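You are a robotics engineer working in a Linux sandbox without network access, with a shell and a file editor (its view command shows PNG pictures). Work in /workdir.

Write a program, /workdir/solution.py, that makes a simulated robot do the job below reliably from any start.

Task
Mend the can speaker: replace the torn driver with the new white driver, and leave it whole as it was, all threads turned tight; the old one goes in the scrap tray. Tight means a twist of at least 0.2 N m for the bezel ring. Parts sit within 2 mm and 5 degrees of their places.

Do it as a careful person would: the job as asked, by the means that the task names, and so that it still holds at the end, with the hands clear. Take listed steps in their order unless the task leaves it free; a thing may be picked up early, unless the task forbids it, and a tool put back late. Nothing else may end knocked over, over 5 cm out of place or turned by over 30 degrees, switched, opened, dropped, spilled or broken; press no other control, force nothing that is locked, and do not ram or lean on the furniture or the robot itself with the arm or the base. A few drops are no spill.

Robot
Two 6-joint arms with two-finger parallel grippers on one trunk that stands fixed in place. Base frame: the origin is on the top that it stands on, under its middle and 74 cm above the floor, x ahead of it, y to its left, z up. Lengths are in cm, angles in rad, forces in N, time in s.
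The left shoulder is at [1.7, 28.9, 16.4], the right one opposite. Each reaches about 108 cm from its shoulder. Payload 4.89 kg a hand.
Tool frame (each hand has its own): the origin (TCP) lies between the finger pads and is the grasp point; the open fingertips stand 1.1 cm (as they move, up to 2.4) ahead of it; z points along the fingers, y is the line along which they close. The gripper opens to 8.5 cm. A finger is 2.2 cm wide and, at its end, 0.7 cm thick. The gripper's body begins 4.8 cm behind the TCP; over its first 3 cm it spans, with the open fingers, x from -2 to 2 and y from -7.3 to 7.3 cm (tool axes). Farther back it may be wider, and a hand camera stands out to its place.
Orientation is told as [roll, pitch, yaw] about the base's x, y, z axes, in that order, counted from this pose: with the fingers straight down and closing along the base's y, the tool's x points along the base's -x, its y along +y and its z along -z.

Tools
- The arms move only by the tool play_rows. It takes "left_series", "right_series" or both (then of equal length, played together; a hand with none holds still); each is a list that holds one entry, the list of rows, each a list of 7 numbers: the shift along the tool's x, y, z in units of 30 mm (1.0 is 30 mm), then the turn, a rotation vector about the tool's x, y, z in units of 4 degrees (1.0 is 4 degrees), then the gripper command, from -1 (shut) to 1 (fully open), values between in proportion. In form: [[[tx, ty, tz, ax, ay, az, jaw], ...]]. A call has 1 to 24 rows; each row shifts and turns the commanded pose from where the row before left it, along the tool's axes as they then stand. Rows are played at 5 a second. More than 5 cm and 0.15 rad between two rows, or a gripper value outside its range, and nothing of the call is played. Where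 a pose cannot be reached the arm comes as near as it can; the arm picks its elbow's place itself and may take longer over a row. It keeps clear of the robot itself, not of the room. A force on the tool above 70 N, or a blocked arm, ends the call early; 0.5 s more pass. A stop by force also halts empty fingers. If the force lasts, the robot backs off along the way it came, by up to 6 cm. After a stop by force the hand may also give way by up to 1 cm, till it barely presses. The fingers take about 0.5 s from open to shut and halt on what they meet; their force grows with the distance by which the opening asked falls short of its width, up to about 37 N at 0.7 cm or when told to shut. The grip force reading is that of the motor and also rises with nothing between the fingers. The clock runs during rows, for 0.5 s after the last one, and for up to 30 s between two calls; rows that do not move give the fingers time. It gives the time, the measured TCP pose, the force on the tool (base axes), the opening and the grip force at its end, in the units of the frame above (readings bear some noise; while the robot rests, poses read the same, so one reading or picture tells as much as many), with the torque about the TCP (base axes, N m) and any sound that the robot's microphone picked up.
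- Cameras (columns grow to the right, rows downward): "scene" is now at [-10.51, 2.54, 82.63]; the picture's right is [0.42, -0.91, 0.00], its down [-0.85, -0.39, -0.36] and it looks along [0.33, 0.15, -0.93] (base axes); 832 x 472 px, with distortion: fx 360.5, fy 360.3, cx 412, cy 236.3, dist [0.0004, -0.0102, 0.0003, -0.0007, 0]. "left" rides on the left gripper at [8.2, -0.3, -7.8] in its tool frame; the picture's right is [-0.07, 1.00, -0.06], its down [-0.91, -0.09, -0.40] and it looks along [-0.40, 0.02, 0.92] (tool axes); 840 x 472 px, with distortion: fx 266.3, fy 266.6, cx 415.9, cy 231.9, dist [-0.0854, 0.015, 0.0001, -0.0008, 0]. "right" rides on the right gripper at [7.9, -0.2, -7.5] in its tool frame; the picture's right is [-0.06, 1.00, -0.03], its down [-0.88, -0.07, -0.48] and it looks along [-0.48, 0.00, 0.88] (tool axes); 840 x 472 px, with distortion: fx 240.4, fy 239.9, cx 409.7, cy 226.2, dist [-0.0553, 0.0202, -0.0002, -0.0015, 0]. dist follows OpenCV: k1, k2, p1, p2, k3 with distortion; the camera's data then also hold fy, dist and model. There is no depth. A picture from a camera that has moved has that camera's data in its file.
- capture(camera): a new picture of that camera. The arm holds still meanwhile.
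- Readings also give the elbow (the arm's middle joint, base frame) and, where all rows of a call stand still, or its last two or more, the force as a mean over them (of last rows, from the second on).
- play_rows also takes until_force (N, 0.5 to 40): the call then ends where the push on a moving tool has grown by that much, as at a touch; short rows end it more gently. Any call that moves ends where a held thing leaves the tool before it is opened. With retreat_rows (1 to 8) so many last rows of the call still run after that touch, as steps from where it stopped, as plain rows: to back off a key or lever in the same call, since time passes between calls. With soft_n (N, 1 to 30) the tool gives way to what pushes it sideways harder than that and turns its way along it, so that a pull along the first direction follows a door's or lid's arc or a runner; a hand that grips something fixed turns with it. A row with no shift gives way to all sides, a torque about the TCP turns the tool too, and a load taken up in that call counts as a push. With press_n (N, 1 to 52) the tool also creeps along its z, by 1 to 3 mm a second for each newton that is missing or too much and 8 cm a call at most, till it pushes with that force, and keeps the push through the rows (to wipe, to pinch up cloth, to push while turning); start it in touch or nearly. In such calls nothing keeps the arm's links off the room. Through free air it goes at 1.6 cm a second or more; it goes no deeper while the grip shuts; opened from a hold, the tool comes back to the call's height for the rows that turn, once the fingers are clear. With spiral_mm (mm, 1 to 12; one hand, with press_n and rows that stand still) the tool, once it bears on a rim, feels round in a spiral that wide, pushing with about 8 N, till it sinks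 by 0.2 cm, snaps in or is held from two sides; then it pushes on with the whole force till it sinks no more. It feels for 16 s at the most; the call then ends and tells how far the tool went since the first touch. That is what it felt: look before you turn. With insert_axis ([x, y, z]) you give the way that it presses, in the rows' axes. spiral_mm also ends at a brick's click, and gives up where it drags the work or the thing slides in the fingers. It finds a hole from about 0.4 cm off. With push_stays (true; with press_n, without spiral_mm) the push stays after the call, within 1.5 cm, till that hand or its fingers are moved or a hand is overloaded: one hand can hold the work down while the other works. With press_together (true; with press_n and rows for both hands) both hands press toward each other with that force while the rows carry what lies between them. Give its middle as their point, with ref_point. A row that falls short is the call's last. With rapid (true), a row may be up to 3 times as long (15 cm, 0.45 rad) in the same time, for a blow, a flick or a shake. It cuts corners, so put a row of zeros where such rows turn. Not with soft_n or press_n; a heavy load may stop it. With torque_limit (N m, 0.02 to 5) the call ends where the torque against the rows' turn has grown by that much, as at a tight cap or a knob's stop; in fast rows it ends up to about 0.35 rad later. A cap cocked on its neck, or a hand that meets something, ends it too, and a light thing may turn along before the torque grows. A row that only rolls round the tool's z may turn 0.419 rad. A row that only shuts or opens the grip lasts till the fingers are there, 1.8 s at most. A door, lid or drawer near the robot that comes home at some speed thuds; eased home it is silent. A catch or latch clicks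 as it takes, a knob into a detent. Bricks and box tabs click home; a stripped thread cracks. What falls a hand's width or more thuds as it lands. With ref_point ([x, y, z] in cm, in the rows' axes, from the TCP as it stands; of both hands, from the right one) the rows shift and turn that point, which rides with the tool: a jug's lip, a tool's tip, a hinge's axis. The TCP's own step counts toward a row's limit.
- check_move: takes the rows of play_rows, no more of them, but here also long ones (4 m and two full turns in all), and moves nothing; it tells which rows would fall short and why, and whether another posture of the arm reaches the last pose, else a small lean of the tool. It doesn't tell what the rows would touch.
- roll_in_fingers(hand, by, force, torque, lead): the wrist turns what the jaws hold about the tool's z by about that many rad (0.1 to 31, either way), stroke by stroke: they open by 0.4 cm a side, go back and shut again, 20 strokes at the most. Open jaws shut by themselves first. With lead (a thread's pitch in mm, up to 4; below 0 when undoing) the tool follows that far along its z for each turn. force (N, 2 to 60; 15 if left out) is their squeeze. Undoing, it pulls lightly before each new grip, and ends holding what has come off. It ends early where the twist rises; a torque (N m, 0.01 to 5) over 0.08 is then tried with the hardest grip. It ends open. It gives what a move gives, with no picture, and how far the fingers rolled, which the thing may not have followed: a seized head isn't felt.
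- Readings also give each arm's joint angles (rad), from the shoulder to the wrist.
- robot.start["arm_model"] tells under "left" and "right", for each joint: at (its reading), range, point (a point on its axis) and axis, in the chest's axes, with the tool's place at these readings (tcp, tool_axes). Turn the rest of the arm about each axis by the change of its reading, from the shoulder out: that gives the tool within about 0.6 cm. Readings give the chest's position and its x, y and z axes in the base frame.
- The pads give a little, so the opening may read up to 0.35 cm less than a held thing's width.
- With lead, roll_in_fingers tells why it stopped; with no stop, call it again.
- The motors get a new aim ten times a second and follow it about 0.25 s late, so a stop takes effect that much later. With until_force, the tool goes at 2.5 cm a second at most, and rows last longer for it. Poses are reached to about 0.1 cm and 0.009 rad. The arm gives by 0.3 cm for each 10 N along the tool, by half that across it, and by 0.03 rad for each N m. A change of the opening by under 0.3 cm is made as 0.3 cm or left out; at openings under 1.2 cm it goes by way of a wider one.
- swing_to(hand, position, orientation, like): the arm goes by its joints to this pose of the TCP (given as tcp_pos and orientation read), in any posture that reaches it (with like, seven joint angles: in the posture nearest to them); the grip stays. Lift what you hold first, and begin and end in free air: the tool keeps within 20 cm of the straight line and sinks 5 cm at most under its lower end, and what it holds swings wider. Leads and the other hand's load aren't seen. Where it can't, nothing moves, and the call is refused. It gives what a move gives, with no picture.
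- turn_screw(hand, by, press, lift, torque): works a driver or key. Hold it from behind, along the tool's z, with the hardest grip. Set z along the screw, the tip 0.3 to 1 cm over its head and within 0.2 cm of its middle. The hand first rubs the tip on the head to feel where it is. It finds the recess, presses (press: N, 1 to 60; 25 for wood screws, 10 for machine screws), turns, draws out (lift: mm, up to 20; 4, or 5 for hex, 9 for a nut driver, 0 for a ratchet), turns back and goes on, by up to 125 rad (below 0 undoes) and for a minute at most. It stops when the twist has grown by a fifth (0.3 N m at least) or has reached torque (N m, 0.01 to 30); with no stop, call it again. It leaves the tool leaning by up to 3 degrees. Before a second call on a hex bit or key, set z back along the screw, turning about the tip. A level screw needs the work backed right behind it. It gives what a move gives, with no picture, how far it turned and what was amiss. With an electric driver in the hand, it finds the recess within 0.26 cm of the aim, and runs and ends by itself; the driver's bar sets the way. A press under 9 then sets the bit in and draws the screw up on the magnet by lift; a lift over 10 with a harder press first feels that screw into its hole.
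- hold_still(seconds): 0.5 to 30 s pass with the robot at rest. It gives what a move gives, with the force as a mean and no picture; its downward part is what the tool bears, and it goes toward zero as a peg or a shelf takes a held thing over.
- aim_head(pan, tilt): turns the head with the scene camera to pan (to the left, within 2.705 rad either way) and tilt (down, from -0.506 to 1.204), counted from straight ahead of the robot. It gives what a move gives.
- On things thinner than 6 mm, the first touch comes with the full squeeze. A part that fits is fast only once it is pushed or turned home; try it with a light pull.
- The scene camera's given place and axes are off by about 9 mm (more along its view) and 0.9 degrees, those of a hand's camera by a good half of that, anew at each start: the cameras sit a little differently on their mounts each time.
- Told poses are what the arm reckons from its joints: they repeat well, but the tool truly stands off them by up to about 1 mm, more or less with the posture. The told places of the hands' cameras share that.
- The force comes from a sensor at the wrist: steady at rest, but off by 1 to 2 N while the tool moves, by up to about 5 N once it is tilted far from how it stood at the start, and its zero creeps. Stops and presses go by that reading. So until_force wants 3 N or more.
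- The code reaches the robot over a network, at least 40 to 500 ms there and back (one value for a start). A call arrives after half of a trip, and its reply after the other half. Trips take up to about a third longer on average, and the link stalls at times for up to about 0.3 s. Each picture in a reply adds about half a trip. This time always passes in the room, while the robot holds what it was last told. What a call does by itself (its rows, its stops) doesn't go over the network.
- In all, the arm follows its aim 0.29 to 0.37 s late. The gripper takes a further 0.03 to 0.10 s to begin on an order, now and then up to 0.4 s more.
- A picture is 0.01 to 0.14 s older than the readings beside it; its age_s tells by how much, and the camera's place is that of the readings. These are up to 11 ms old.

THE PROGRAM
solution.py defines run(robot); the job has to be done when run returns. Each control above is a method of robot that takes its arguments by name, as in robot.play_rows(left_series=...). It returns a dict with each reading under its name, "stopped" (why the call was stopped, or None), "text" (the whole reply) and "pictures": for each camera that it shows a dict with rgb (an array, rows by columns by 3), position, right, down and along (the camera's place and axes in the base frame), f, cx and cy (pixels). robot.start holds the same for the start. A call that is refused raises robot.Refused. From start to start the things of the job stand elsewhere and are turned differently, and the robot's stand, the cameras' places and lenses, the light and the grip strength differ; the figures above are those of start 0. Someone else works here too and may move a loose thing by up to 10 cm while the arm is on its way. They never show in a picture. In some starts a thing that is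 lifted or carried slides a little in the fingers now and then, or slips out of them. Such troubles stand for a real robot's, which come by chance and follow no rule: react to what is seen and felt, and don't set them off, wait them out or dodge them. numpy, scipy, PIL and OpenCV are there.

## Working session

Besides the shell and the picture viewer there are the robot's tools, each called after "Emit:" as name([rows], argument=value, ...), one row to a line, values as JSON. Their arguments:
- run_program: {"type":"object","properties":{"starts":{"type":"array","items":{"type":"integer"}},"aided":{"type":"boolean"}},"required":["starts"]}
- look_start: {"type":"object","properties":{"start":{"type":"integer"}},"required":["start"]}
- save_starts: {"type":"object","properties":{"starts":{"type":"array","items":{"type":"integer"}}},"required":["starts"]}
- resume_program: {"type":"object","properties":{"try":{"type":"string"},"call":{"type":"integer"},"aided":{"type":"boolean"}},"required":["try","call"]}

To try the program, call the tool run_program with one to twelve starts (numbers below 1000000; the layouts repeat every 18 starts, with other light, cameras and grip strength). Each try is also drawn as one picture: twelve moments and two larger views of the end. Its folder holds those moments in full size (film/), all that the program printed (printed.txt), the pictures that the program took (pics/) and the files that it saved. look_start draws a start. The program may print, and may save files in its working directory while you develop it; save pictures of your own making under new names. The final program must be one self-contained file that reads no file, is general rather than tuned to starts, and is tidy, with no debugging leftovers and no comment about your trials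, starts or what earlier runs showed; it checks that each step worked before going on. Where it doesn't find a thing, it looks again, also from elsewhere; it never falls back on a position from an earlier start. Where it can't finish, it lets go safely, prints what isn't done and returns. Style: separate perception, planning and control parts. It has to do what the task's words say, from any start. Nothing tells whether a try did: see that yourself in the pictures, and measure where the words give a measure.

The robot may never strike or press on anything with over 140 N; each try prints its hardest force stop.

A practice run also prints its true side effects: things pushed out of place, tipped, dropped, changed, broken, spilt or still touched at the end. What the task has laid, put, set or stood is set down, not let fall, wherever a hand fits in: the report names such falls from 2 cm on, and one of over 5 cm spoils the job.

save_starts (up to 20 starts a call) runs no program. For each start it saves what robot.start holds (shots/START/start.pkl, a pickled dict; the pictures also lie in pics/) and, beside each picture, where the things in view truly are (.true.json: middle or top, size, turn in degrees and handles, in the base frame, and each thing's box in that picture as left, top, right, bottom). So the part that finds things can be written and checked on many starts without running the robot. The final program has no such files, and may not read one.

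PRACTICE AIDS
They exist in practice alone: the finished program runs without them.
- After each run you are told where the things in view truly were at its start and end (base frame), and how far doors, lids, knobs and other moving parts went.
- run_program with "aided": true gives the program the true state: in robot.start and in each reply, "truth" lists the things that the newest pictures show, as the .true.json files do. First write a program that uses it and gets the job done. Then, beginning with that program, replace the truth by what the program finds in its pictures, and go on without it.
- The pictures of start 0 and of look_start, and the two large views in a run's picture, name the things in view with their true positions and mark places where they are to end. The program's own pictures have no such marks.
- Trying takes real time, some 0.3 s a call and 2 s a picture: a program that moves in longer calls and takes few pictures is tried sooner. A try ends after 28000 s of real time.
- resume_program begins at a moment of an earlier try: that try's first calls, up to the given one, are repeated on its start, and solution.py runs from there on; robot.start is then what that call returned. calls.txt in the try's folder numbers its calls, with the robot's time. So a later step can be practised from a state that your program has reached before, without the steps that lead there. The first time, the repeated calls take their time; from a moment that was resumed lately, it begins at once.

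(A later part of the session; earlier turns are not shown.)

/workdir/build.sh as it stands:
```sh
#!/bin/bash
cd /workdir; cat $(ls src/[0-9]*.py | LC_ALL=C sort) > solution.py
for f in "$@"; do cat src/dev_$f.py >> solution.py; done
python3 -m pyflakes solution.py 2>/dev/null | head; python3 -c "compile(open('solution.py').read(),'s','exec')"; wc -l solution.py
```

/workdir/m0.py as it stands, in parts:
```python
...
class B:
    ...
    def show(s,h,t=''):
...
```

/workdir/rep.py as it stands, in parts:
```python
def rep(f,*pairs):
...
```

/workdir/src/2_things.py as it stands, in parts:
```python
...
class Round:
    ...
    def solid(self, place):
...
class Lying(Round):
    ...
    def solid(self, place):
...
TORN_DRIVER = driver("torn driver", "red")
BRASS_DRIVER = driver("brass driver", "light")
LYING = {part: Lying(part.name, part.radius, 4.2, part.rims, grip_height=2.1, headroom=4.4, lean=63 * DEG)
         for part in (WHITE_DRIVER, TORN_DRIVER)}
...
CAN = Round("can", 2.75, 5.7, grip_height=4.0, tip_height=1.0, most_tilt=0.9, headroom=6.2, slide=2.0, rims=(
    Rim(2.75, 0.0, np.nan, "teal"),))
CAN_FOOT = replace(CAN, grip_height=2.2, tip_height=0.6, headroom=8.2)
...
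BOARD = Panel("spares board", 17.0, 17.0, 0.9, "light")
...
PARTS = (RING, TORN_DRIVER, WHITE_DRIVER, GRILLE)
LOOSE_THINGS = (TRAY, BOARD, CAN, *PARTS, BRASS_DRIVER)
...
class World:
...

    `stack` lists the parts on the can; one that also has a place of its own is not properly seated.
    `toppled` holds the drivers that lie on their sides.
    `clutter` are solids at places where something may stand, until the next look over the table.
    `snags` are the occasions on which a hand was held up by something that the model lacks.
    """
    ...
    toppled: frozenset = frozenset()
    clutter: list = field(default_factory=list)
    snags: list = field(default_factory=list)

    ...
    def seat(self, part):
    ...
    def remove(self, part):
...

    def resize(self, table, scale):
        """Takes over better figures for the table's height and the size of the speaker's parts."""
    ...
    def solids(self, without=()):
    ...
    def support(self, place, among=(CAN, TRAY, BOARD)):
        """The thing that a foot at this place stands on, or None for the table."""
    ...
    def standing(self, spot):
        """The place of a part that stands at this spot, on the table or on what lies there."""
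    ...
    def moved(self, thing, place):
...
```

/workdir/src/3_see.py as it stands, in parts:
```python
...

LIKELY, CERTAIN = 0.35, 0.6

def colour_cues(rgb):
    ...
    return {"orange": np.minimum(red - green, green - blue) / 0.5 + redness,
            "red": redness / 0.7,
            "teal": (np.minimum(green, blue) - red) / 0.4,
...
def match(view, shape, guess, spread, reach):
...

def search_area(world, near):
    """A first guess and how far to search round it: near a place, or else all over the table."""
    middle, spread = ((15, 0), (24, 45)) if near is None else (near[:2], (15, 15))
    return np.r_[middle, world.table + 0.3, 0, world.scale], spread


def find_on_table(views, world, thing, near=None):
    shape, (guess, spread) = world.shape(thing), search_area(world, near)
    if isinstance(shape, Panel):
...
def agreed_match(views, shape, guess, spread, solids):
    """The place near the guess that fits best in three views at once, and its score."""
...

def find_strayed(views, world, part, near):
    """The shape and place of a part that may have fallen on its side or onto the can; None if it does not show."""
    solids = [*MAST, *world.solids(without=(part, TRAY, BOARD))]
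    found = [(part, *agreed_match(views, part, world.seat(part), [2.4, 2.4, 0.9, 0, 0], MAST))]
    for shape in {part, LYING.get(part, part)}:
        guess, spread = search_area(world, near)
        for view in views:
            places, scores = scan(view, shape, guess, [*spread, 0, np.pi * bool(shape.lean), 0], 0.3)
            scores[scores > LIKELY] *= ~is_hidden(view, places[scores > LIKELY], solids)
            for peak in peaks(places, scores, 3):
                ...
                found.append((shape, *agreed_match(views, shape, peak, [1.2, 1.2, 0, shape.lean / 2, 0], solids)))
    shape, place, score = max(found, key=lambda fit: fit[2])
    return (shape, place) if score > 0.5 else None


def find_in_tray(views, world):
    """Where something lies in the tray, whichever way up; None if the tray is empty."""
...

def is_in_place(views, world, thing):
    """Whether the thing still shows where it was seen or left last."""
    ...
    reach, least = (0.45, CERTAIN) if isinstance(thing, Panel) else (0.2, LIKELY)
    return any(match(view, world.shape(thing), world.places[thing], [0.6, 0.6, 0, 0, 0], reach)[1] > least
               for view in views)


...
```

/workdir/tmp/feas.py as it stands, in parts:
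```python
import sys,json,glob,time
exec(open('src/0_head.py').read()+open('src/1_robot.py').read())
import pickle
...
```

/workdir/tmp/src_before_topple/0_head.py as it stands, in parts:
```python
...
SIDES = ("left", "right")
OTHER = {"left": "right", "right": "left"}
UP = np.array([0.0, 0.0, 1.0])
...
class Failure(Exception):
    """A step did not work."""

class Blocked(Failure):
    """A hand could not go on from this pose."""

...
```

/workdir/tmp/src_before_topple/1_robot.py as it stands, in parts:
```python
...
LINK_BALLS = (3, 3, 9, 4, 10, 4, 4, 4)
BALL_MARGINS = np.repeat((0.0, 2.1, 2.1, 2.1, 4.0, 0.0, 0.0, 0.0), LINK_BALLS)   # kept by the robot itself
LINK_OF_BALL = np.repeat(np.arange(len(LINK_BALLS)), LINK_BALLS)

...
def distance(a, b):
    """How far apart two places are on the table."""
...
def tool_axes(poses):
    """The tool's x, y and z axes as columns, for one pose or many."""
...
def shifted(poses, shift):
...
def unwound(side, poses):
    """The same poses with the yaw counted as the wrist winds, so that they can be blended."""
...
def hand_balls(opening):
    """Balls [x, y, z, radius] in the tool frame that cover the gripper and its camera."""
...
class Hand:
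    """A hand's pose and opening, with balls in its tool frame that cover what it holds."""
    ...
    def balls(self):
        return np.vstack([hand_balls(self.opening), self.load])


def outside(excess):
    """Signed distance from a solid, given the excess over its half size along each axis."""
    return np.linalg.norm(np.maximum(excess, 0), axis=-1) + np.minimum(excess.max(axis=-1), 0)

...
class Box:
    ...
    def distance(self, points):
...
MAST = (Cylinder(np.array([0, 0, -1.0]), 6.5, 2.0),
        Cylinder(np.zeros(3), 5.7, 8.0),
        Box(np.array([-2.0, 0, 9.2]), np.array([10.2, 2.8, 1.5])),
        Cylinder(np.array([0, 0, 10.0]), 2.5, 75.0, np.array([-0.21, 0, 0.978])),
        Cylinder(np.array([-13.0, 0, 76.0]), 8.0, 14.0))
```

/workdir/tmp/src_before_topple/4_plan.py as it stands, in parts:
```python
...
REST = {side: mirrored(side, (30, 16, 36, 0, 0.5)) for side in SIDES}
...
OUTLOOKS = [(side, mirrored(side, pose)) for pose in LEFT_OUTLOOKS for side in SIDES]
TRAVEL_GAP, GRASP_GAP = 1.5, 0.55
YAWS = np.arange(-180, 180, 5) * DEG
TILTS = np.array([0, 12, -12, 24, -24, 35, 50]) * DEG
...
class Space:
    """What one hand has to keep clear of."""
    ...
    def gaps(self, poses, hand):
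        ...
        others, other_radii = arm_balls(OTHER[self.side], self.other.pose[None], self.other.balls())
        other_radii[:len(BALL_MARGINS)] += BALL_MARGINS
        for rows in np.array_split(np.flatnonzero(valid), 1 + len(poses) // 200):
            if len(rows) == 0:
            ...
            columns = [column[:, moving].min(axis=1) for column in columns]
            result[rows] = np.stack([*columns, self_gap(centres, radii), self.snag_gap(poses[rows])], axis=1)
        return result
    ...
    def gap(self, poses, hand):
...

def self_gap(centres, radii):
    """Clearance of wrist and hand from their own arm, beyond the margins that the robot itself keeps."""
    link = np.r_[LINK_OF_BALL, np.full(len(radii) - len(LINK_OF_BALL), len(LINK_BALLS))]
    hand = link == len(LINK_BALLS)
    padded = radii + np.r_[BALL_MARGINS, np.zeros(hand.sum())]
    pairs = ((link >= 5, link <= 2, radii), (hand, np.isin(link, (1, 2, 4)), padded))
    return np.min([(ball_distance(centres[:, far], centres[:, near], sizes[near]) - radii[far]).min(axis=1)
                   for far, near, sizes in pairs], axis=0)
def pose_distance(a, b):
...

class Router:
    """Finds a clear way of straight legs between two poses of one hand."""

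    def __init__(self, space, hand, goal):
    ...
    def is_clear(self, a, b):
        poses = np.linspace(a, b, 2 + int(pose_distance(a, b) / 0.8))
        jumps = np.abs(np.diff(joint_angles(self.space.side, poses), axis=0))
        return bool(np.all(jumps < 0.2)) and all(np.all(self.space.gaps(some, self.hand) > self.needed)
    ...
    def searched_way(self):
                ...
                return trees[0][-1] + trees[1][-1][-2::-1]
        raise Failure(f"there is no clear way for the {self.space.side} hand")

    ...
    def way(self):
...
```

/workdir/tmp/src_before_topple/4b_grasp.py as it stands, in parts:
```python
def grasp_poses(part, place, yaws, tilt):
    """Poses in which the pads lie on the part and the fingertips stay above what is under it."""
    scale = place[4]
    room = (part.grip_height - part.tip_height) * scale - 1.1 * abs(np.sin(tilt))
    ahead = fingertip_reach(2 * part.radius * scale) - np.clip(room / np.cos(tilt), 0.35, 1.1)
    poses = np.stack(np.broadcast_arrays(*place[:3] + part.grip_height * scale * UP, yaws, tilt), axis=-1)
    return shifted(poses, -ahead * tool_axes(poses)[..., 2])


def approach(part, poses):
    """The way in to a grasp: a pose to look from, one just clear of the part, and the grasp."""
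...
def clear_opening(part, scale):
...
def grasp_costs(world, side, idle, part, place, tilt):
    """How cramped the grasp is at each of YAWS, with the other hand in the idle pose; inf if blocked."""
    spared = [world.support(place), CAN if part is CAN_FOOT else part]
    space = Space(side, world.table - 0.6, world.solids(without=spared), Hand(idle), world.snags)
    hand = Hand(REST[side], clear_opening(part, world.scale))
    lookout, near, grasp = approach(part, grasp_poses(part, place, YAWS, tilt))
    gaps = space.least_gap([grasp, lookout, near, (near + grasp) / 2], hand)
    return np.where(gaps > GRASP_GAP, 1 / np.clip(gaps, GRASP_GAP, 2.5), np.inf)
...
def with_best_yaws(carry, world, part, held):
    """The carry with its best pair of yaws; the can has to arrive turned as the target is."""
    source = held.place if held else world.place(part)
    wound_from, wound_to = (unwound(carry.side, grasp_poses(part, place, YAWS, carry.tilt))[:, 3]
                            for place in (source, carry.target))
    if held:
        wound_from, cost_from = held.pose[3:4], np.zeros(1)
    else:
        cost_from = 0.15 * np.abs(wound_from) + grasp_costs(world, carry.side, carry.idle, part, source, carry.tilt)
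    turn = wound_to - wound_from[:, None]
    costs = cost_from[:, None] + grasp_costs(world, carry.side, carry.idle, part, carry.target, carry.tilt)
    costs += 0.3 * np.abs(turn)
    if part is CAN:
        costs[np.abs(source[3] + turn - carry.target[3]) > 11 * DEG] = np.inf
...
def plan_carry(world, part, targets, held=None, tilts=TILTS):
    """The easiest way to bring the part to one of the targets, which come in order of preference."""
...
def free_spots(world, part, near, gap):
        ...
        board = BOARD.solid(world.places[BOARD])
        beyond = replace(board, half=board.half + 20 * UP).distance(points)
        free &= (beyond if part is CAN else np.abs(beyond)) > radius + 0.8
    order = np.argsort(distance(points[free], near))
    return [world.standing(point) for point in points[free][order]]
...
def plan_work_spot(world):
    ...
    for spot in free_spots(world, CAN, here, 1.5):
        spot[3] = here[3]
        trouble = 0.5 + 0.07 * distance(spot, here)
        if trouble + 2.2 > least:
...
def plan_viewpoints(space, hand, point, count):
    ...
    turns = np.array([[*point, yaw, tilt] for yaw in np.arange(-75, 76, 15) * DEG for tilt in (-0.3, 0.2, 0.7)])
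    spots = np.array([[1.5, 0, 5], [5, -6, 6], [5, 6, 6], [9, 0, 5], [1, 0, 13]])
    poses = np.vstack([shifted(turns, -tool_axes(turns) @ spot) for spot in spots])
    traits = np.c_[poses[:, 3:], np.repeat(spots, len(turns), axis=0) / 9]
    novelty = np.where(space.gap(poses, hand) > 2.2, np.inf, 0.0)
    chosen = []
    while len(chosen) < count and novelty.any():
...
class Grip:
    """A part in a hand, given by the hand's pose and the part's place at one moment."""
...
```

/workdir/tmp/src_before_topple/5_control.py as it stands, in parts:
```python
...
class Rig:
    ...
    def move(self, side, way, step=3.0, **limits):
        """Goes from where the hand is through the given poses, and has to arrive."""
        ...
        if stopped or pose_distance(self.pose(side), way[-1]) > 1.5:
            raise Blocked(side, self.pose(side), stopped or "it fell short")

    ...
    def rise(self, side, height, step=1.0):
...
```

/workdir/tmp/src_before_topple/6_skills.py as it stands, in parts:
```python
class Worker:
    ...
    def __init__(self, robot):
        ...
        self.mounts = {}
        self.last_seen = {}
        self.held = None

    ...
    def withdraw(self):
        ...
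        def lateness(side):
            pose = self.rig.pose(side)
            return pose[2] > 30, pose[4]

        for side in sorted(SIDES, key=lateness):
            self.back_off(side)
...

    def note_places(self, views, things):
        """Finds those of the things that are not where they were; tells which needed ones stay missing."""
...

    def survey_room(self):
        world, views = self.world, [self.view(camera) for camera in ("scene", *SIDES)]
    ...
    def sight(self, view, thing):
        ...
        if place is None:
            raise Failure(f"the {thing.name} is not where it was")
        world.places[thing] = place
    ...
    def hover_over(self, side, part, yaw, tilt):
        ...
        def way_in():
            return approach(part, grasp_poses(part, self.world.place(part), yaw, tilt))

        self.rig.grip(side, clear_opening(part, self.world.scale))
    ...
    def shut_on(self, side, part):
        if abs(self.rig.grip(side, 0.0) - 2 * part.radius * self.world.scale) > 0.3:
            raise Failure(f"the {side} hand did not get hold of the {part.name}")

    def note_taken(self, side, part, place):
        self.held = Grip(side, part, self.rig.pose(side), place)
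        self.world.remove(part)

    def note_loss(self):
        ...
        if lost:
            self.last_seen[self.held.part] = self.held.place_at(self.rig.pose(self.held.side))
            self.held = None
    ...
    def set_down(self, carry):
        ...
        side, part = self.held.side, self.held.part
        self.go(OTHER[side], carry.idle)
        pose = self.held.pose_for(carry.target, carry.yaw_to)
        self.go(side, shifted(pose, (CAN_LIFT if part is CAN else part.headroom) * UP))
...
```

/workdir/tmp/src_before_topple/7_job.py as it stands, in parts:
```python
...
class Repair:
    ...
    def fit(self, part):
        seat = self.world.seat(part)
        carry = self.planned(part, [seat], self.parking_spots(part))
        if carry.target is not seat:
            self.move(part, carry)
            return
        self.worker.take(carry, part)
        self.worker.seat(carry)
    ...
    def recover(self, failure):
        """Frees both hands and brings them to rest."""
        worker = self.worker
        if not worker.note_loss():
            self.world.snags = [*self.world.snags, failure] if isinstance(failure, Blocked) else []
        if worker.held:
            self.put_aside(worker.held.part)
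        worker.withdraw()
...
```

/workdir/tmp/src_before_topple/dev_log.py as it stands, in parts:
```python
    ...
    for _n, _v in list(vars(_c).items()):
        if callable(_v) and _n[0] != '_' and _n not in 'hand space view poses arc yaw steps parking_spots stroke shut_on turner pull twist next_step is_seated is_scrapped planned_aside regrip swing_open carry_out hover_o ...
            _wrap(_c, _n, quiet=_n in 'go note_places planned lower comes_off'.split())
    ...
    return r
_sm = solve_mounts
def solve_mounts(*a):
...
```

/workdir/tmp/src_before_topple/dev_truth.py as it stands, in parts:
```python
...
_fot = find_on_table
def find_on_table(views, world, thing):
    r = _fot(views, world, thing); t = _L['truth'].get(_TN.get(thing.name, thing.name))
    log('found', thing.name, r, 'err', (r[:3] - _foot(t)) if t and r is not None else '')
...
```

```bash
cd /workdir && cat rep.py tmp/load.py tmp/dry.py lg.sh tmp/t9.py; grep -n "FAIL\|SHORT\|STOP" runs/037_start141/log.txt | grep -v touch | head -20
```

```text
def rep(f,*pairs):
    s=open(f).read()
    for a,b in zip(pairs[::2],pairs[1::2]):
        assert s.count(a)==1,(s.count(a),a)
        s=s.replace(a,b)
    open(f,'w').write(s)
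import sys,time,glob; sys.path[:0]=['/workdir/tmp','/workdir']
from data import *
from mos import mos
from vis import overlay
for _f in sorted(glob.glob('/workdir/src/[0-9]*.py')): exec(compile(open(_f).read(),_f,'exec'))
np.set_printoptions(precision=2,suppress=True,linewidth=200)
BYNAME={t.name:t for t in (TRAY,BOARD,CAN,WHITE_DRIVER,BRASS_DRIVER,LEAFLET,RING,GRILLE,TORN_DRIVER)}
def world_of(k):
    a,b,c,d=pickle.load(open('/workdir/tmp/worlds.pkl','rb'))[k]
    return World(a,b,c,{BYNAME[n]:p for n,p in d.items()})
TN={'can':'can speaker','grille':'domed grille','brass driver':'full-range driver'}
class Run:
    def __init__(s,d):
        s.d=d if d.startswith('/') else '/workdir/runs/'+d; s.looks,s.caps=pickle.load(open(s.d+'/looks.pkl','rb'))[:2]
        s.files=[f for f in sorted(glob.glob(s.d+'/pics/*.png')) if not f.split('/')[-1].startswith('000')]
        s.files=s.files[len(s.files)-len(s.caps):]
        s.fix={}
        for l in s.looks:
            p=json.load(open(s.files[l['n']-1].replace('.png','.json'))); A=np.array([p['right'],p['down'],p['along']]).T
            s.fix[s.caps[l['n']-1][0]]=np.r_[Rotation.from_matrix(A.T@l['axes']).as_rotvec(),A.T@(l['eye']-p['position'])]
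    def view(s,n,fix=True): return View(pic(s.files[n-1]),s.fix.get(s.caps[n-1][0],np.zeros(6)) if fix else np.zeros(6))
    def foot(s,n,name):
        t=s.caps[n-1][1][TN.get(name,name)]; return np.r_[t['centre'][:2],t['foot_top_z'][0]]
import os; os.environ['OMP_NUM_THREADS']=os.environ['OPENBLAS_NUM_THREADS']='1'
exec(open('/workdir/tmp/load.py').read()); exec(open('/workdir/tmp/draw.py').read())
import io,contextlib,traceback
FAM=((0,1,4,5,6,10,13,14,16),(2,3,7,8,9,11,12,15,17))
def outline(t,p):
    if isinstance(t,Panel):
        a,b=t.axes(p[3]); a=a*[1,1,0]
        return np.array([p[:3]+p[4]*(i*a*t.length/2+j*b*t.width/2) for i in np.linspace(-1,1,7) for j in np.linspace(-1,1,15)])
    return p[:3]+t.radius*p[4]*heading(np.arange(12)*np.pi/6)
def layout(seed):
    if seed<1000: return world_of(seed)
    R=np.random.default_rng(seed); F=[world_of(k) for k in FAM[seed%2]]; base=F[R.integers(9)]
    w=World(0.0,R.uniform(.96,1.14),base.front_edge)
    fixed=[np.r_[c,0]+r*heading(np.arange(24)*np.pi/12) for c,r in(((0,0),6),((6,42),7),((6,-42),7),((0,0),3))]
    for t in (LEAFLET,TRAY,BOARD,CAN,WHITE_DRIVER):
        while True:
            src=base if t is LEAFLET else F[R.integers(9)]
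            p=src.places[t]+R.normal(0,1,5)*[1.5,1.5,0,.08,0]; p[2]=0
            if isinstance(t,Round): p[3:]=0,w.scale
            o=outline(t,p); others=fixed+[outline(a,b) for a,b in w.places.items() if not(t is WHITE_DRIVER and a is BOARD)]
            if min(distance(o[:,None],x[None]).min() for x in others)>(0.3 if t is LEAFLET else 1.5): break
        w.places[t]=w.standing(p) if t is WHITE_DRIVER else p
    return w
class FakeRobot:
    Refused=KeyError
    start={f'{s}_{k}':v for s in SIDES for k,v in dict(tcp_pos=REST[s][:3],orientation=[0,.5,0],gripper_width=8.5,force=[0,0,0],moment=[0,0,0]).items()}
def play(s,side,rows,**k):
    p,A=s.frame(side)
    for r in rows: p=p+A@np.array(r[:3])*3; A=A@Rotation.from_rotvec(np.array(r[3:6])*4*DEG).as_matrix()
    s.readings[side+'_tcp_pos']=p; s.readings[side+'_orientation']=Rotation.from_matrix(A@FINGERS_DOWN).as_euler('xyz')
    if s.asked_opening[side]>0: s.readings[side+'_gripper_width']=s.asked_opening[side]
Rig.play=play; Rig.aim_head=lambda *a:None; Rig.picture=lambda *a:None
def touch(s,side,depth): s.rise(side,-2.5 if depth==3.2 else 1.4-depth); return s.pose(side)[2]
Rig.touch=touch
def shut_on(s,side,part): s.rig.grip(side,0); s.rig.readings[side+'_gripper_width']=2*part.radius*s.world.scale
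Worker.shut_on=shut_on
for n in 'view survey glance sight check_grip'.split(): setattr(Worker,n,lambda *a:None)
RingTurner.comes_off=lambda s:(s.rig.rise(s.side,RING_PULL),True)[1]
RingTurner.tighten=lambda s:True
View=lambda p:None; sighting=lambda *a:1
def solve_mounts(S,top,scale):
    print('views',*map(len,S.values()),end=' ')
    if min(map(len,S.values()))<4: raise Failure('views')
    return {},top,scale
def sc(c): return 'None' if c is None else '%s%s%d'%(c.side[0],'*' if c.idle[2]>50 else '',round(c.tilt/DEG))
_take=Worker.take
def take(s,c,p): print(p.name[0].upper()+sc(c),end=' '); _take(s,c,p)
Worker.take=take
def dry(seed):
    L=layout(seed); job=Repair(FakeRobot()); w=job.world
    def room(s): w.table,w.scale,w.front_edge,w.places=L.table,L.scale,L.front_edge,{a:b.copy() for a,b in L.places.items()}
    Worker.survey_room=room; t=time.time(); print(seed,end=' ')
    try:
        for i in range(20):
            st=job.next_step()
            if st is None: print('OK',end=' '); break
            st()
        else: print('FAIL loop',end=' ')
    except Failure as e: print('FAIL',e,[f.name for f in traceback.extract_tb(e.__traceback__)][1:5],end=' ')
    print('%.0fs'%(time.time()-t),flush=True); return job
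if __name__=='__main__':
    for a in sys.argv[1:]:
        for k in (range(*map(int,a.split(':'))) if ':' in a else [int(a)]): dry(k)
#!/bin/bash
# lg.sh run pattern before after
grep -v "STOP stopped\| rest(\|survey()" runs/$1/log.txt | grep -m${5:-1} -B$3 -A$4 "$2" | sed 's/  */ /g; s/-> None//' | cut -c1-170
exec(open('tmp/load.py').read())
def world_at(r,n,skip):
    g=[x for x in r.looks if x['name']=='can' and x['n']<n][-1]['guess']; w=World(g[2],g[4],stack=[]); V=[r.view(n),r.view(n+1)]
    for th in (TRAY,BOARD): w.places[th]=find_on_table(V,w,th)
    w.places={a:b for a,b in w.places.items() if b is not None}
    for th in (CAN,*PARTS):
        if th is not skip: w.places[th]=w.standing(r.foot(n,th.name))
    return w
_am=agreed_match; F=[]
def agreed_match(*a): x=_am(*a); F.append((x[1],bool(a[1].lean),x[0])); return x
ims=[]
for s,n,m,parts in ((144,37,8,(TORN_DRIVER,RING,GRILLE,WHITE_DRIVER)),(146,45,8,(WHITE_DRIVER,TORN_DRIVER,GRILLE)),(147,37,6,(TORN_DRIVER,WHITE_DRIVER,RING,GRILLE)),(148,40,2,(WHITE_DRIVER,TORN_DRIVER)),(142,40,8,PARTS)):
    r=Run('037_start%d'%s); V=[r.view(n+i) for i in range(m)]
    for part in parts:
        w=world_at(r,n,part); t=r.foot(n,part.name); F.clear(); t0=time.time(); f=find_strayed(V,w,part,t+[4,3,0])
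        top=lambda c:max([x[0] for x in F if c(x)],default=0)
        print(s,part.name,r.caps[n-1][1][TN.get(part.name,part.name)]['tilt'],f and (bool(f[0].lean),(f[1][:2]-t[:2])),'up %.2f lying %.2f else %.2f can %.2f'%(top(lambda x:not x[1] and distance(x[2],t)<3),top(lambda x:x[1] and distance(x[2],t)<3),top(lambda x:distance(x[2],t)>3),F[0][0]),'%.0fs'%(time.time()-t0),'tray',find_in_tray(V,w))
        if f and f[0].lean: ims+=[overlay(v,[f],f[1][:3]+2*UP,80,3) for v in (V*4)[:8]]
mos(ims,'tmp/a.png',8)
68: 128.2 #62       STOP stopped in row 12 (left hand): the force on the tool changed by as much as was asked; the commanded pose now l
86: 150.5 #77     STOP stopped in row 17 (right hand): the force on the tool changed by as much as was asked; the commanded pose now 
134: 282.4 #137        STOP stopped in row 6 (right hand): the force on the tool changed by as much as was asked; the commanded pose now l
156: 316.3 #157      SHORT right row 11 (row 11: the arm would meet the other arm; short by 1.3 cm and 0.052 rad)
157: 316.3 #157      FAIL go(right [25.05 19.97  5.07 -1.83 -0.  ]) the right hand was held up (it fell short)
166: 317.5 #158       SHORT right row 1 (row 1: the arm would meet the other arm; short by 1.8 cm and 0.052 rad)
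167: 317.5 #158       FAIL go(right [25.05 19.97  5.07 -1.83 -0.  ]) the right hand was held up (it fell short)
176: 318.6 #159       SHORT right row 1 (row 1: the arm would meet the other arm; short by 1.8 cm and 0.052 rad)
177: 318.6 #159       FAIL go(right [25.05 19.97  5.07 -1.83 -0.  ]) the right hand was held up (it fell short)
186: 319.8 #160       SHORT right row 1 (row 1: the arm would meet the other arm; short by 1.8 cm and 0.052 rad)
187: 319.8 #160       FAIL go(right [25.05 19.97  5.07 -1.83 -0.  ]) the right hand was held up (it fell short)
196: 321.0 #161       SHORT right row 1 (row 1: the arm would meet the other arm; short by 1.8 cm and 0.052 rad)
197: 321.0 #161       FAIL go(right [25.05 19.97  5.07 -1.83 -0.  ]) the right hand was held up (it fell short)
```

```bash
cd /workdir && sed -n 140,170p runs/037_start141/log.txt | cut -c1-170; nproc; free -g | head -2
```

```text
 293.6 #143      go(left [30.  16.  36.   0.   0.5]) -> None 
 294.8 #144  survey()
 294.8 #145      truth bezel ring [12.9, 18.1, 1.4] yaw 81.0 tilt 0
 294.8 #146   note_places([. .] [scrap tray spares board can]) -> [] 
 294.8 #146  put_aside(grille)
 294.8 #146   planned(grille [] [[11.    8.   -0.57  0.    0.98] [11.    6.   -0.57  0.    0.98] [ 9.    8.   -0.57  0.    0.98]]) -> Carry(right t0 -105>-105 [25.   20. 
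 294.8 #146   move(grille Carry(right t0 -105>-105 [25.   20.   -0.57]))
 294.8 #146    take(Carry(right t0 -105>-105 [25.   20.   -0.57]) grille)
 294.8 #146     go(left [30.  16.  36.   0.   0.5]) -> None 
 294.8 #146     reach_for(right grille -1.83 0.00)
 302.7 #148      go(right [18.29  7.7  13.41 -1.83  0.  ]) -> None 
 302.7 #149      sight(grille)
 302.7 #149       look can pic 33 moved [0.07 0.1  0.  ] err [0.   0.12 0.13] score 0.90
 311.6 #155      shut_on(right grille) -> None w 4.72 [19.05 10.19  7.76 -1.83 -0.  ] [-0.4  0.2  0.2]
 313.2 #156    set_down(Carry(right t0 -105>-105 [25.   20.   -0.57]))
 313.2 #156     go(left [30.  16.  36.   0.   0.5]) -> None 
 316.3 #157      SHORT right row 11 (row 11: the arm would meet the other arm; short by 1.3 cm and 0.052 rad)
 316.3 #157      FAIL go(right [25.05 19.97  5.07 -1.83 -0.  ]) the right hand was held up (it fell short)
 316.3 #157  recover()
 316.3 #157   note_loss()
 316.3 #157    -> False 
 316.3 #157   put_aside(grille)
 316.3 #157    planned(grille [] [[11.    8.   -0.57  0.    0.98] [11.    6.   -0.57  0.    0.98] [ 9.    8.   -0.57  0.    0.98]]) -> Carry(right t0 -105>-105 [25.   20.
 316.3 #157    move(grille Carry(right t0 -105>-105 [25.   20.   -0.57]))
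 316.3 #157     set_down(Carry(right t0 -105>-105 [25.   20.   -0.57]))
 316.3 #157      go(left [30.  16.  36.   0.   0.5]) -> None 
 317.5 #158       SHORT right row 1 (row 1: the arm would meet the other arm; short by 1.8 cm and 0.052 rad)
 317.5 #158       FAIL go(right [25.05 19.97  5.07 -1.83 -0.  ]) the right hand was held up (it fell short)
 317.5 #158  recover()
 317.5 #158   note_loss()
 317.5 #158    -> False 
2
               total        used        free      shared  buff/cache   available
Mem:               3           0           3           0           0           3
```

```bash
cd /workdir && cat > tmp/ed1.py <<'EOF'
import sys; sys.path.insert(0,'/workdir')
from rep import rep
# ---------- perception
rep('src/3_see.py',
'''    found = [(part, *agreed_match(views, part, world.seat(part), [2.4, 2.4, 0.9, 0, 0], MAST))]
    for shape in {part, LYING.get(part, part)}:
        guess, spread = search_area(world, near)
''','''    guess, spread = search_area(world, near)
    found = []
    for shape in {part, LYING.get(part, part)}:
''',
'''    shape, place, score = max(found, key=lambda fit: fit[2])
    return (shape, place) if score > 0.5 else None
''','''    on_table = max(found, key=lambda fit: fit[2])
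    on_can = part, *agreed_match(views, part, world.seat(part), [2.4, 2.4, 0.9, 0, 0], MAST)
    return next(((shape, place) for shape, place, score in (on_table, on_can) if score > AGREED), None)
''',
'LIKELY, CERTAIN = 0.35, 0.6','LIKELY, AGREED, CERTAIN = 0.35, 0.52, 0.6',
'''    return any(match(view, world.shape(thing), world.places[thing], [0.6, 0.6, 0, 0, 0], reach)[1] > least
               for view in views)
''','''    return any(match(view, shape, world.places[thing], [0.6, 0.6, 0, 0, 0], reach)[1] > least
               for view in views for shape in {thing, world.shape(thing)})
''')
# ---------- planning
rep('src/4_plan.py',
'''        other_radii[:len(BALL_MARGINS)] += BALL_MARGINS
''','''        other_radii = other_radii + np.maximum.outer(hand.margins(), self.other.margins())
''',
'''self_gap(centres, radii), self.snag_gap''','''self_gap(centres, radii, hand), self.snag_gap''',
'''def self_gap(centres, radii):
    """Clearance of wrist and hand from their own arm, beyond the margins that the robot itself keeps."""
    link = np.r_[LINK_OF_BALL, np.full(len(radii) - len(LINK_OF_BALL), len(LINK_BALLS))]
    hand = link == len(LINK_BALLS)
    padded = radii + np.r_[BALL_MARGINS, np.zeros(hand.sum())]
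    pairs = ((link >= 5, link <= 2, radii), (hand, np.isin(link, (1, 2, 4)), padded))
''','''def self_gap(centres, radii, hand):
    """Clearance of wrist and hand from their own arm, beyond the margins that the robot itself keeps."""
    link = np.r_[LINK_OF_BALL, np.full(len(radii) - len(LINK_OF_BALL), len(LINK_BALLS))]
    pairs = ((link >= 5, link <= 2, radii), (link == len(LINK_BALLS), np.isin(link, (1, 2, 4)), radii + hand.margins()))
''',
'''

class Router:''','''

def poses_between(a, b):
    return np.linspace(a, b, 2 + int(pose_distance(a, b) / 0.8))


def pose_ahead(way, pose):
    """The pose a little farther along the way than the given one."""
    poses = np.vstack(list(map(poses_between, way, way[1:])))
    return poses[min(np.argmin(pose_distance(poses, pose)) + 4, len(poses) - 1)]


class Router:''',
'''        poses = np.linspace(a, b, 2 + int(pose_distance(a, b) / 0.8))
        jumps''','''        poses = poses_between(a, b)
        jumps''',
'''        raise Failure(f"there is no clear way for the {self.space.side} hand")''',
'''        raise Blocked(self.space.side, self.goal, "there is no clear way")''')
rep('src/0_head.py','A hand could not go on from this pose.','A hand could not get to this pose.')
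rep('src/1_robot.py',
'''        return np.vstack([hand_balls(self.opening), self.load])
''','''        return np.vstack([hand_balls(self.opening), self.load])

    def margins(self):
        """For each of the arm's balls, the distance that the robot itself keeps from it."""
        return np.r_[np.repeat(LINK_MARGINS, LINK_BALLS), np.zeros(len(self.balls()))]
''',
'''BALL_MARGINS = np.repeat((0.0, 2.1, 2.1, 2.1, 4.0, 0.0, 0.0, 0.0), LINK_BALLS)   # kept by the robot itself
''','''LINK_MARGINS = (0.0, 2.1, 2.1, 2.1, 4.0, 0.0, 0.0, 0.0)
''')
rep('src/4b_grasp.py',
'''    """Poses in which the pads lie on the part and the fingertips stay above what is under it."""
    scale = place[4]
''','''    """Poses in which the pads lie on the part and the fingertips stay above what is under it.

    A lying part can be taken at two yaws only, and the tilt is the hand's once it has stood the part up.
    """
    if part.lean:
        yaws = place[3] + np.pi * np.round((yaws - place[3]) / np.pi)
        tilt = tilt + part.lean * np.cos(yaws - place[3])
    scale = place[4]
''',
'''    return shifted(poses, -ahead * tool_axes(poses)[..., 2])
''','''    return shifted(poses, -ahead[..., None] * tool_axes(poses)[..., 2])


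def righted(pose, part, shape, place):
    """The pose that a hand would have if the part that it holds, which now has this shape, stood upright there."""
    pivot = (place[:3] + shape.grip_height * place[4] * UP - pose[:3]) @ tool_axes(pose)
    upright = np.r_[place[:3], pose[3], pose[4] - shape.lean * np.cos(pose[3] - place[3])]
    return shifted(upright, part.grip_height * place[4] * UP - tool_axes(upright) @ pivot)
''',
'''    spared = [world.support(place), CAN if part is CAN_FOOT else part]
    space = Space(side, world.table - 0.6, world.solids(without=spared), Hand(idle), world.snags)
    hand = Hand(REST[side], clear_opening(part, world.scale))
    lookout, near, grasp = approach(part, grasp_poses(part, place, YAWS, tilt))
''','''    solids = world.solids(without=[world.support(place), CAN if part is CAN_FOOT else part])
    space = Space(side, world.standing(place)[2] - 0.6, solids, Hand(idle), world.snags)
    hand, shape = Hand(REST[side], clear_opening(part, world.scale)), world.shape(part)
    lookout, near, grasp = approach(shape, grasp_poses(shape, place, YAWS, tilt))
''',
'''    source = held.place if held else world.place(part)
    wound_from, wound_to = (unwound(carry.side, grasp_poses(part, place, YAWS, carry.tilt))[:, 3]
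                            for place in (source, carry.target))
    if held:
        wound_from, cost_from = held.pose[3:4], np.zeros(1)
    else:
        cost_from = 0.15 * np.abs(wound_from) + grasp_costs(world, carry.side, carry.idle, part, source, carry.tilt)
    turn = wound_to - wound_from[:, None]
    costs = cost_from[:, None] + grasp_costs(world, carry.side, carry.idle, part, carry.target, carry.tilt)
    costs += 0.3 * np.abs(turn)
''','''    def yaws_and_costs(then, place):
        yaws = unwound(carry.side, grasp_poses(then.shape(part), place, YAWS, carry.tilt))[:, 3]
        return yaws, grasp_costs(then, carry.side, carry.idle, part, place, carry.tilt)

    source = held.place if held else world.place(part)
    wound_from, cost_from = (held.pose[3:4], 0.0) if held else yaws_and_costs(world, source)
    if np.all(np.isinf(cost_from)):
        return replace(carry, cost=np.inf)
    wound_to, cost_to = yaws_and_costs(world.moved(part, carry.target), carry.target)
    turn = wound_to - wound_from[:, None]
    costs = (cost_from + 0.15 * np.abs(wound_from) * (not held))[:, None] + cost_to + 0.3 * np.abs(turn)
''',
'''        beyond = replace(board, half=board.half + 20 * UP).distance(points)
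        free &= (beyond if part is CAN else np.abs(beyond)) > radius + 0.8
''','''        free &= np.abs(replace(board, half=board.half + 20 * UP).distance(points)) > radius + 0.8
''',
'''        spot[3] = here[3]
''','',
'''    spots = np.array([[1.5, 0, 5], [5, -6, 6], [5, 6, 6], [9, 0, 5], [1, 0, 13]])
    poses = np.vstack([shifted(turns, -tool_axes(turns) @ spot) for spot in spots])
    traits = np.c_[poses[:, 3:], np.repeat(spots, len(turns), axis=0) / 9]
    novelty = np.where(space.gap(poses, hand) > 2.2, np.inf, 0.0)
''','''    near, far = [[1.5, 0, 5], [5, -6, 6], [5, 6, 6], [9, 0, 5], [1, 0, 13]], [[3, -12, 12], [3, 12, 12], [0, 0, 20]]
    poses = np.vstack([shifted(turns, -tool_axes(turns) @ spot) for spot in near + far])
    traits = np.c_[poses[:, 3:], np.repeat(near + far, len(turns), axis=0) / 9]
    novelty = np.repeat(len(near) * [9.0] + len(far) * [0.5], len(turns)) * (space.gap(poses, hand) > 2.2)
''')
rep('src/5_control.py',
'raise Blocked(side, self.pose(side), stopped or','raise Blocked(side, pose_ahead(way, self.pose(side)), stopped or')
# ---------- skills
s=open('src/6_skills.py').read()
a=s.index('    def note_places('); b=s.index('    def survey_room(')
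s=s[:a]+'''    def views_from_elsewhere(self):
        for side, pose in OUTLOOKS:
            if self.space(side).gap(pose, self.hand(side))[0] > TRAVEL_GAP:
                self.go(side, pose)
                yield self.view(side)
                self.go(side, REST[side])

    def survey(self):
        """Looks over the table from the resting hands, and from elsewhere for what has strayed or is missing."""
        world, views = self.world, [self.view(side) for side in SIDES]
        gone = [thing for thing in LOOSE_THINGS if thing not in world.stack and not is_in_place(views, world, thing)]
        for thing in gone:
            world.lose_track_of(thing)
        world.clutter = []
        more_views = self.views_from_elsewhere()
        for thing in gone:
            strayed = thing in PARTS and thing in world.last_seen
            place = None if strayed else find_on_table(views, world, thing)
            if place is not None:
                world.note(thing, thing, place)
            elif thing not in (BOARD, BRASS_DRIVER):
                views += more_views
                world.note(thing, *find_anywhere(views, world, thing))

    def glance(self, side):
        """Notes as clutter where one resting hand sees parts that have been moved."""
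        world, views = self.world, [self.view(side)]
        for part in PARTS:
            if part in world.places and part not in world.stack and not is_in_place(views, world, part):
                place = find_on_table(views, replace(world, last_seen=world.places), part)
                world.clutter += [] if place is None else [part.solid(place)]

'''+s[b:]
open('src/6_skills.py','w').write(s)
rep('src/6_skills.py',
'''        self.last_seen = {}
''','',
'''            self.last_seen[self.held.part] =''','''            self.world.last_seen[self.held.part] =''',
'''raise Failure(f"the {thing.name} is not where it was")''','''raise Missed(thing, "is not where it was")''',
'''raise Failure(f"the {side} hand did not get hold of the {part.name}")''','''raise Missed(part, f"is not between the {side} hand's fingers")''',
'''            return approach(part, grasp_poses(part, self.world.place(part), yaw, tilt))
''','''            shape = self.world.shape(part)
            return approach(shape, grasp_poses(shape, self.world.place(part), yaw, tilt))
''',
'''        self.held = Grip(side, part, self.rig.pose(side), place)
''','''        self.held = Grip(side, part, righted(self.rig.pose(side), part, self.world.shape(part), place), place)
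''',
'''        self.go(OTHER[side], carry.idle)
        pose = self.held''','''        if carry.idle is not REST[OTHER[side]]:
            self.go(OTHER[side], carry.idle)
        pose = self.held''',
'''            pose = self.rig.pose(side)
            self.rig.rise(side, 1.5)
            raise Blocked(side, pose, f"the {part.name} found no firm stand")
''','''            self.world.clutter.append(part.solid(carry.target))
            self.rig.rise(side, 1.5)
            raise Failure(f"the {part.name} found no firm stand")
''')
rep('src/0_head.py','''class Blocked(Failure):''','''class Missed(Failure):
    """A thing is not as it was thought to be."""

    def __init__(self, thing, complaint):
        super().__init__(f"the {thing.name} {complaint}")
        self.thing = thing


class Blocked(Failure):''')
rep('src/2_things.py',
'''    `toppled` holds the drivers that lie on their sides.
''','''    `toppled` holds the drivers that lie on their sides, and `last_seen` the last places of things that went missing.
''',
'''    clutter: list =''','''    last_seen: dict = field(default_factory=dict)
    clutter: list =''',
'''    def resize(self''','''    def lose_track_of(self, thing):
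        if thing in self.places:
            self.last_seen[thing] = self.places[thing]
            self.clutter.append(self.shape(thing).solid(self.places[thing]))
            self.remove(thing)

    def note(self, thing, shape, place):
        """Takes in where and in what shape a thing was found; pictures do not tell how the can is turned."""
        if thing is CAN:
            place[3] = self.last_seen.get(CAN, place)[3]
        self.places[thing] = place
        if isinstance(shape, Lying):
            self.toppled |= {thing}
        if place[2] > self.table + CAN.height / 2:
            self.stack.append(thing)

    def resize(self''')
rep('src/3_see.py',
'''def search_area(world, near):
    """A first guess and how far to search round it: near a place, or else all over the table."""
    middle, spread = ((15, 0), (24, 45)) if near is None else (near[:2], (15, 15))
''','''def search_area(world, thing):
    """A first guess and how far to search round it: near where the thing was last, or else all over the table."""
    middle, spread = (world.last_seen[thing][:2], (15, 15)) if thing in world.last_seen else ((15, 0), (24, 45))
''',
'def find_on_table(views, world, thing, near=None):','def find_on_table(views, world, thing):',
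'world.shape(thing), search_area(world, near)','world.shape(thing), search_area(world, thing)',
'def find_strayed(views, world, part, near):','def find_strayed(views, world, part):',
'guess, spread = search_area(world, near)','guess, spread = search_area(world, part)',
'''def is_in_place(''','''def find_anywhere(views, world, thing):
    """The shape and place of a missing thing; if it does not show, the next search is all over the table."""
    found = thing in PARTS and find_strayed(views, world, thing)
    if found:
        return found
    place = find_in_tray(views, world) if thing is TORN_DRIVER else None
    if place is None:
        place = find_on_table(views, world, thing)
    if place is None:
        world.last_seen.pop(thing, None)
        raise Failure(f"the {thing.name} is nowhere to be seen")
    return thing, place


def is_in_place(''')
rep('src/7_job.py',
'''        seat = self.world.seat(part)
        carry = self.planned(part, [seat], self.parking_spots(part))
        if carry.target is not seat:
            self.move(part, carry)
            return
''','''        carry = plan_carry(self.world, part, [self.world.seat(part)], tilts=TILTS[:-1])
        if carry is None or part in self.world.toppled:
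            self.put_aside(part)
            return
''',
'''        worker = self.worker
        if not worker.note_loss():
''','''        worker = self.worker
        if isinstance(failure, Missed) and failure.thing in PARTS:
            self.world.lose_track_of(failure.thing)
        if not worker.note_loss():
''')
rep('src/dev_log.py',
'''def find_on_table(views, world, thing, near=None):
    r = _fot0(views, world, thing, near);''','''def find_on_table(views, world, thing):
    r = _fot0(views, world, thing);''',
'''_sm = solve_mounts''','''_fa0 = find_anywhere
def find_anywhere(views, world, thing):
    t0 = time.time(); r = _fa0(views, world, thing); t = _L['truth'].get(_TN.get(thing.name, thing.name))
    log('anywhere', thing.name, 'pic', views[0].lens['n'], len(views), type(r[0]).__name__, r[1], 'err', (r[1][:3] - _foot(t)) if t else '', '%.0fs' % (time.time() - t0))
    return r
_sm = solve_mounts''',
"next_step is_seated","views_from_elsewhere next_step is_seated")
EOF
python3 tmp/ed1.py && ./build.sh log && sed -i 's/f=find_strayed(V,w,part,t+\[4,3,0\])/w.last_seen[part]=t+[4,3,0]; f=find_strayed(V,w,part)/; s/F\[0\]\[0\])/F[-1][0])/; s/for x in F if c(x)/for x in F[:-1] if c(x)/' tmp/t9.py && (python3 tmp/dry.py 0:18 1000:1080 > tmp/dry.out 2>&1 &) ; sed -i 's|"red": redness / 0.7|"red": redness / 0.5|' src/3_see.py; OMP_NUM_THREADS=1 python3 tmp/t9.py
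```

```text
1883 solution.py
144 torn driver 63 (True, array([ 0.8, -0.4])) up 0.43 lying 0.79 else 0.39 can 0.50 15s tray None
144 bezel ring 0 (False, array([ 0.1, -0.2])) up 0.83 lying 0.00 else 0.19 can 0.24 1s tray None
144 grille 0 (False, array([0., 0.])) up 0.86 lying 0.00 else 0.38 can 0.71 3s tray None
144 white driver 0 (False, array([0.2, 0.1])) up 0.89 lying 0.57 else 0.26 can 0.32 14s tray None
146 white driver 63 (True, array([ 0.9, -0. ])) up 0.42 lying 0.84 else 0.37 can 0.33 14s tray None
146 torn driver 63 (True, array([0.4, 0.7])) up 0.64 lying 0.76 else 0.53 can 0.37 14s tray None
146 grille 0 (False, array([0.1, 0.1])) up 0.86 lying 0.00 else 0.48 can 0.73 3s tray None
147 torn driver 63 (True, array([-0.5, -0.6])) up 0.27 lying 0.54 else 0.41 can 0.48 9s tray None
147 white driver 0 (False, array([0. , 0.1])) up 0.94 lying 0.66 else 0.42 can 0.25 10s tray None
147 bezel ring 0 (False, array([0.1, 0.1])) up 0.82 lying 0.00 else 0.22 can 0.13 1s tray None
147 grille 0 (False, array([-0.1,  0. ])) up 0.85 lying 0.00 else 0.14 can 0.73 2s tray None
148 white driver 63 (True, array([ 1. , -0.3])) up 0.38 lying 0.80 else 0.27 can 0.33 3s tray [ 2.87 23.25 -0.1   0.    1.01]
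148 torn driver 0 (False, array([0.3, 0. ])) up 0.79 lying 0.56 else 0.30 can 0.26 3s tray [ 2.87 23.25 -0.1   0.    1.01]
142 bezel ring 0 (False, array([ 0.1, -0.1])) up 0.90 lying 0.00 else 0.22 can 0.20 1s tray [14.85 18.25  0.03  0.    1.11]
142 torn driver 0 (False, array([ 0.1, -0.1])) up 0.90 lying 0.74 else 0.34 can 0.34 14s tray [14.85 18.25  0.03  0.    1.11]
142 white driver 180 None up 0.00 lying 0.32 else 0.44 can 0.29 14s tray [14.85 18.25  0.03  0.    1.11]
142 grille 0 (False, array([ 0.1, -0.1])) up 0.86 lying 0.00 else 0.34 can 0.75 3s tray [14.85 18.25  0.03  0.    1.11]
```

```bash
cd /workdir && python3 - <<'EOF'
from rep import rep
rep('src/3_see.py',
'''    found = thing in PARTS and find_strayed(views, world, thing)
    if found:
        return found
    place = find_in_tray(views, world) if thing is TORN_DRIVER else None
    if place is None:
        place = find_on_table(views, world, thing)
''','''    shape, place = thing, find_in_tray(views, world) if thing is TORN_DRIVER else None
    if place is None and thing in PARTS:
        shape, place = find_strayed(views, world, thing)
    if place is None:
        place = find_on_table(views, world, thing)
''','''    return thing, place


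def is_in''','''    return shape, place


def is_in''',
'''if score > AGREED), None)''','''if score > AGREED), (part, None))''',
'''onto the can; None if it does not show."""''','''onto the can; no place if it does not show."""')
EOF
./build.sh log fault; sleep 200; cat tmp/dry.out
```

```text
1903 solution.py
0 views 6 6 Cl0 Gl0 Tr*0 Wl*-24 Gl0 Bl0 Cl0 OK 20s
1 views 6 6 Cl0 Gl0 Tr*0 Wl*24 Gl0 Bl0 Cl0 OK 39s
2 views 6 6 Gl0 Tl0 Wr0 Gl0 Bl0 OK 7s
3 views 6 6 Cr0 Gr0 Tr0 Wr0 Gr0 Br0 Cr0 OK 14s
4 views 6 6 Cr0 Gr0 Tr*0 Wl*0 Gr0 Br0 Cr0 OK 33s
5 views 6 6 Cr0 Gr0 Tr*0 Wr0 Gr0 Br0 Cr0 OK 13s
6 views 6 6 Cl0 Gl0 Tr0 Wl*0 Gl0 Bl0 Cl0 OK 22s
7 views 6 6 Gl0 Tl0 Wr*0 Gl0 Bl0 OK 6s
8 views 6 6 Cr0 Gl0 Tl0 Wl0 Gl0 Bl0 Cr0 OK 27s
9 views 6 6 Cl0 Gl0 Tl*0 Wl0 Gl0 Bl0 Cl0 OK 20s
10 views 6 6 Gl0 Tr*0 Wl0 Gl0 Bl0 OK 9s
11 views 6 6 Cl0 Gl0 Tl*0 Wl0 Gl0 Br0 Cl0 OK 56s
12 views 6 6 Cl0 Gr*0 Tl*0 Wr0 Gr*0 Bl0 Cl0 OK 21s
13 views 6 6 Cr*12 Gr0 Tr*0 Wl*12 Gr0 Br0 Cr*12 OK 37s  File "<stdin>", line 22
    '''onto the can; None if it does not show."""''','''onto the can; no place if it does not show."""')
                                                     ^
SyntaxError: unterminated triple-quoted string literal (detected at line 22)
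```

```bash
cd /workdir && python3 - <<'EOF'
from rep import rep
rep('src/3_see.py',
'''    found = thing in PARTS and find_strayed(views, world, thing)
    if found:
        return found
    place = find_in_tray(views, world) if thing is TORN_DRIVER else None
    if place is None:
        place = find_on_table(views, world, thing)
''','''    shape, place = thing, find_in_tray(views, world) if thing is TORN_DRIVER else None
    if place is None and thing in PARTS:
        shape, place = find_strayed(views, world, thing)
    if place is None:
        place = find_on_table(views, world, thing)
''','''    return thing, place


def is_in''','''    return shape, place


def is_in''',
'''if score > AGREED), None)''','''if score > AGREED), (part, None))''',
'''onto the can; None if it''','''onto the can; no place if it''')
EOF
./build.sh log fault
```

```text
1902 solution.py
```

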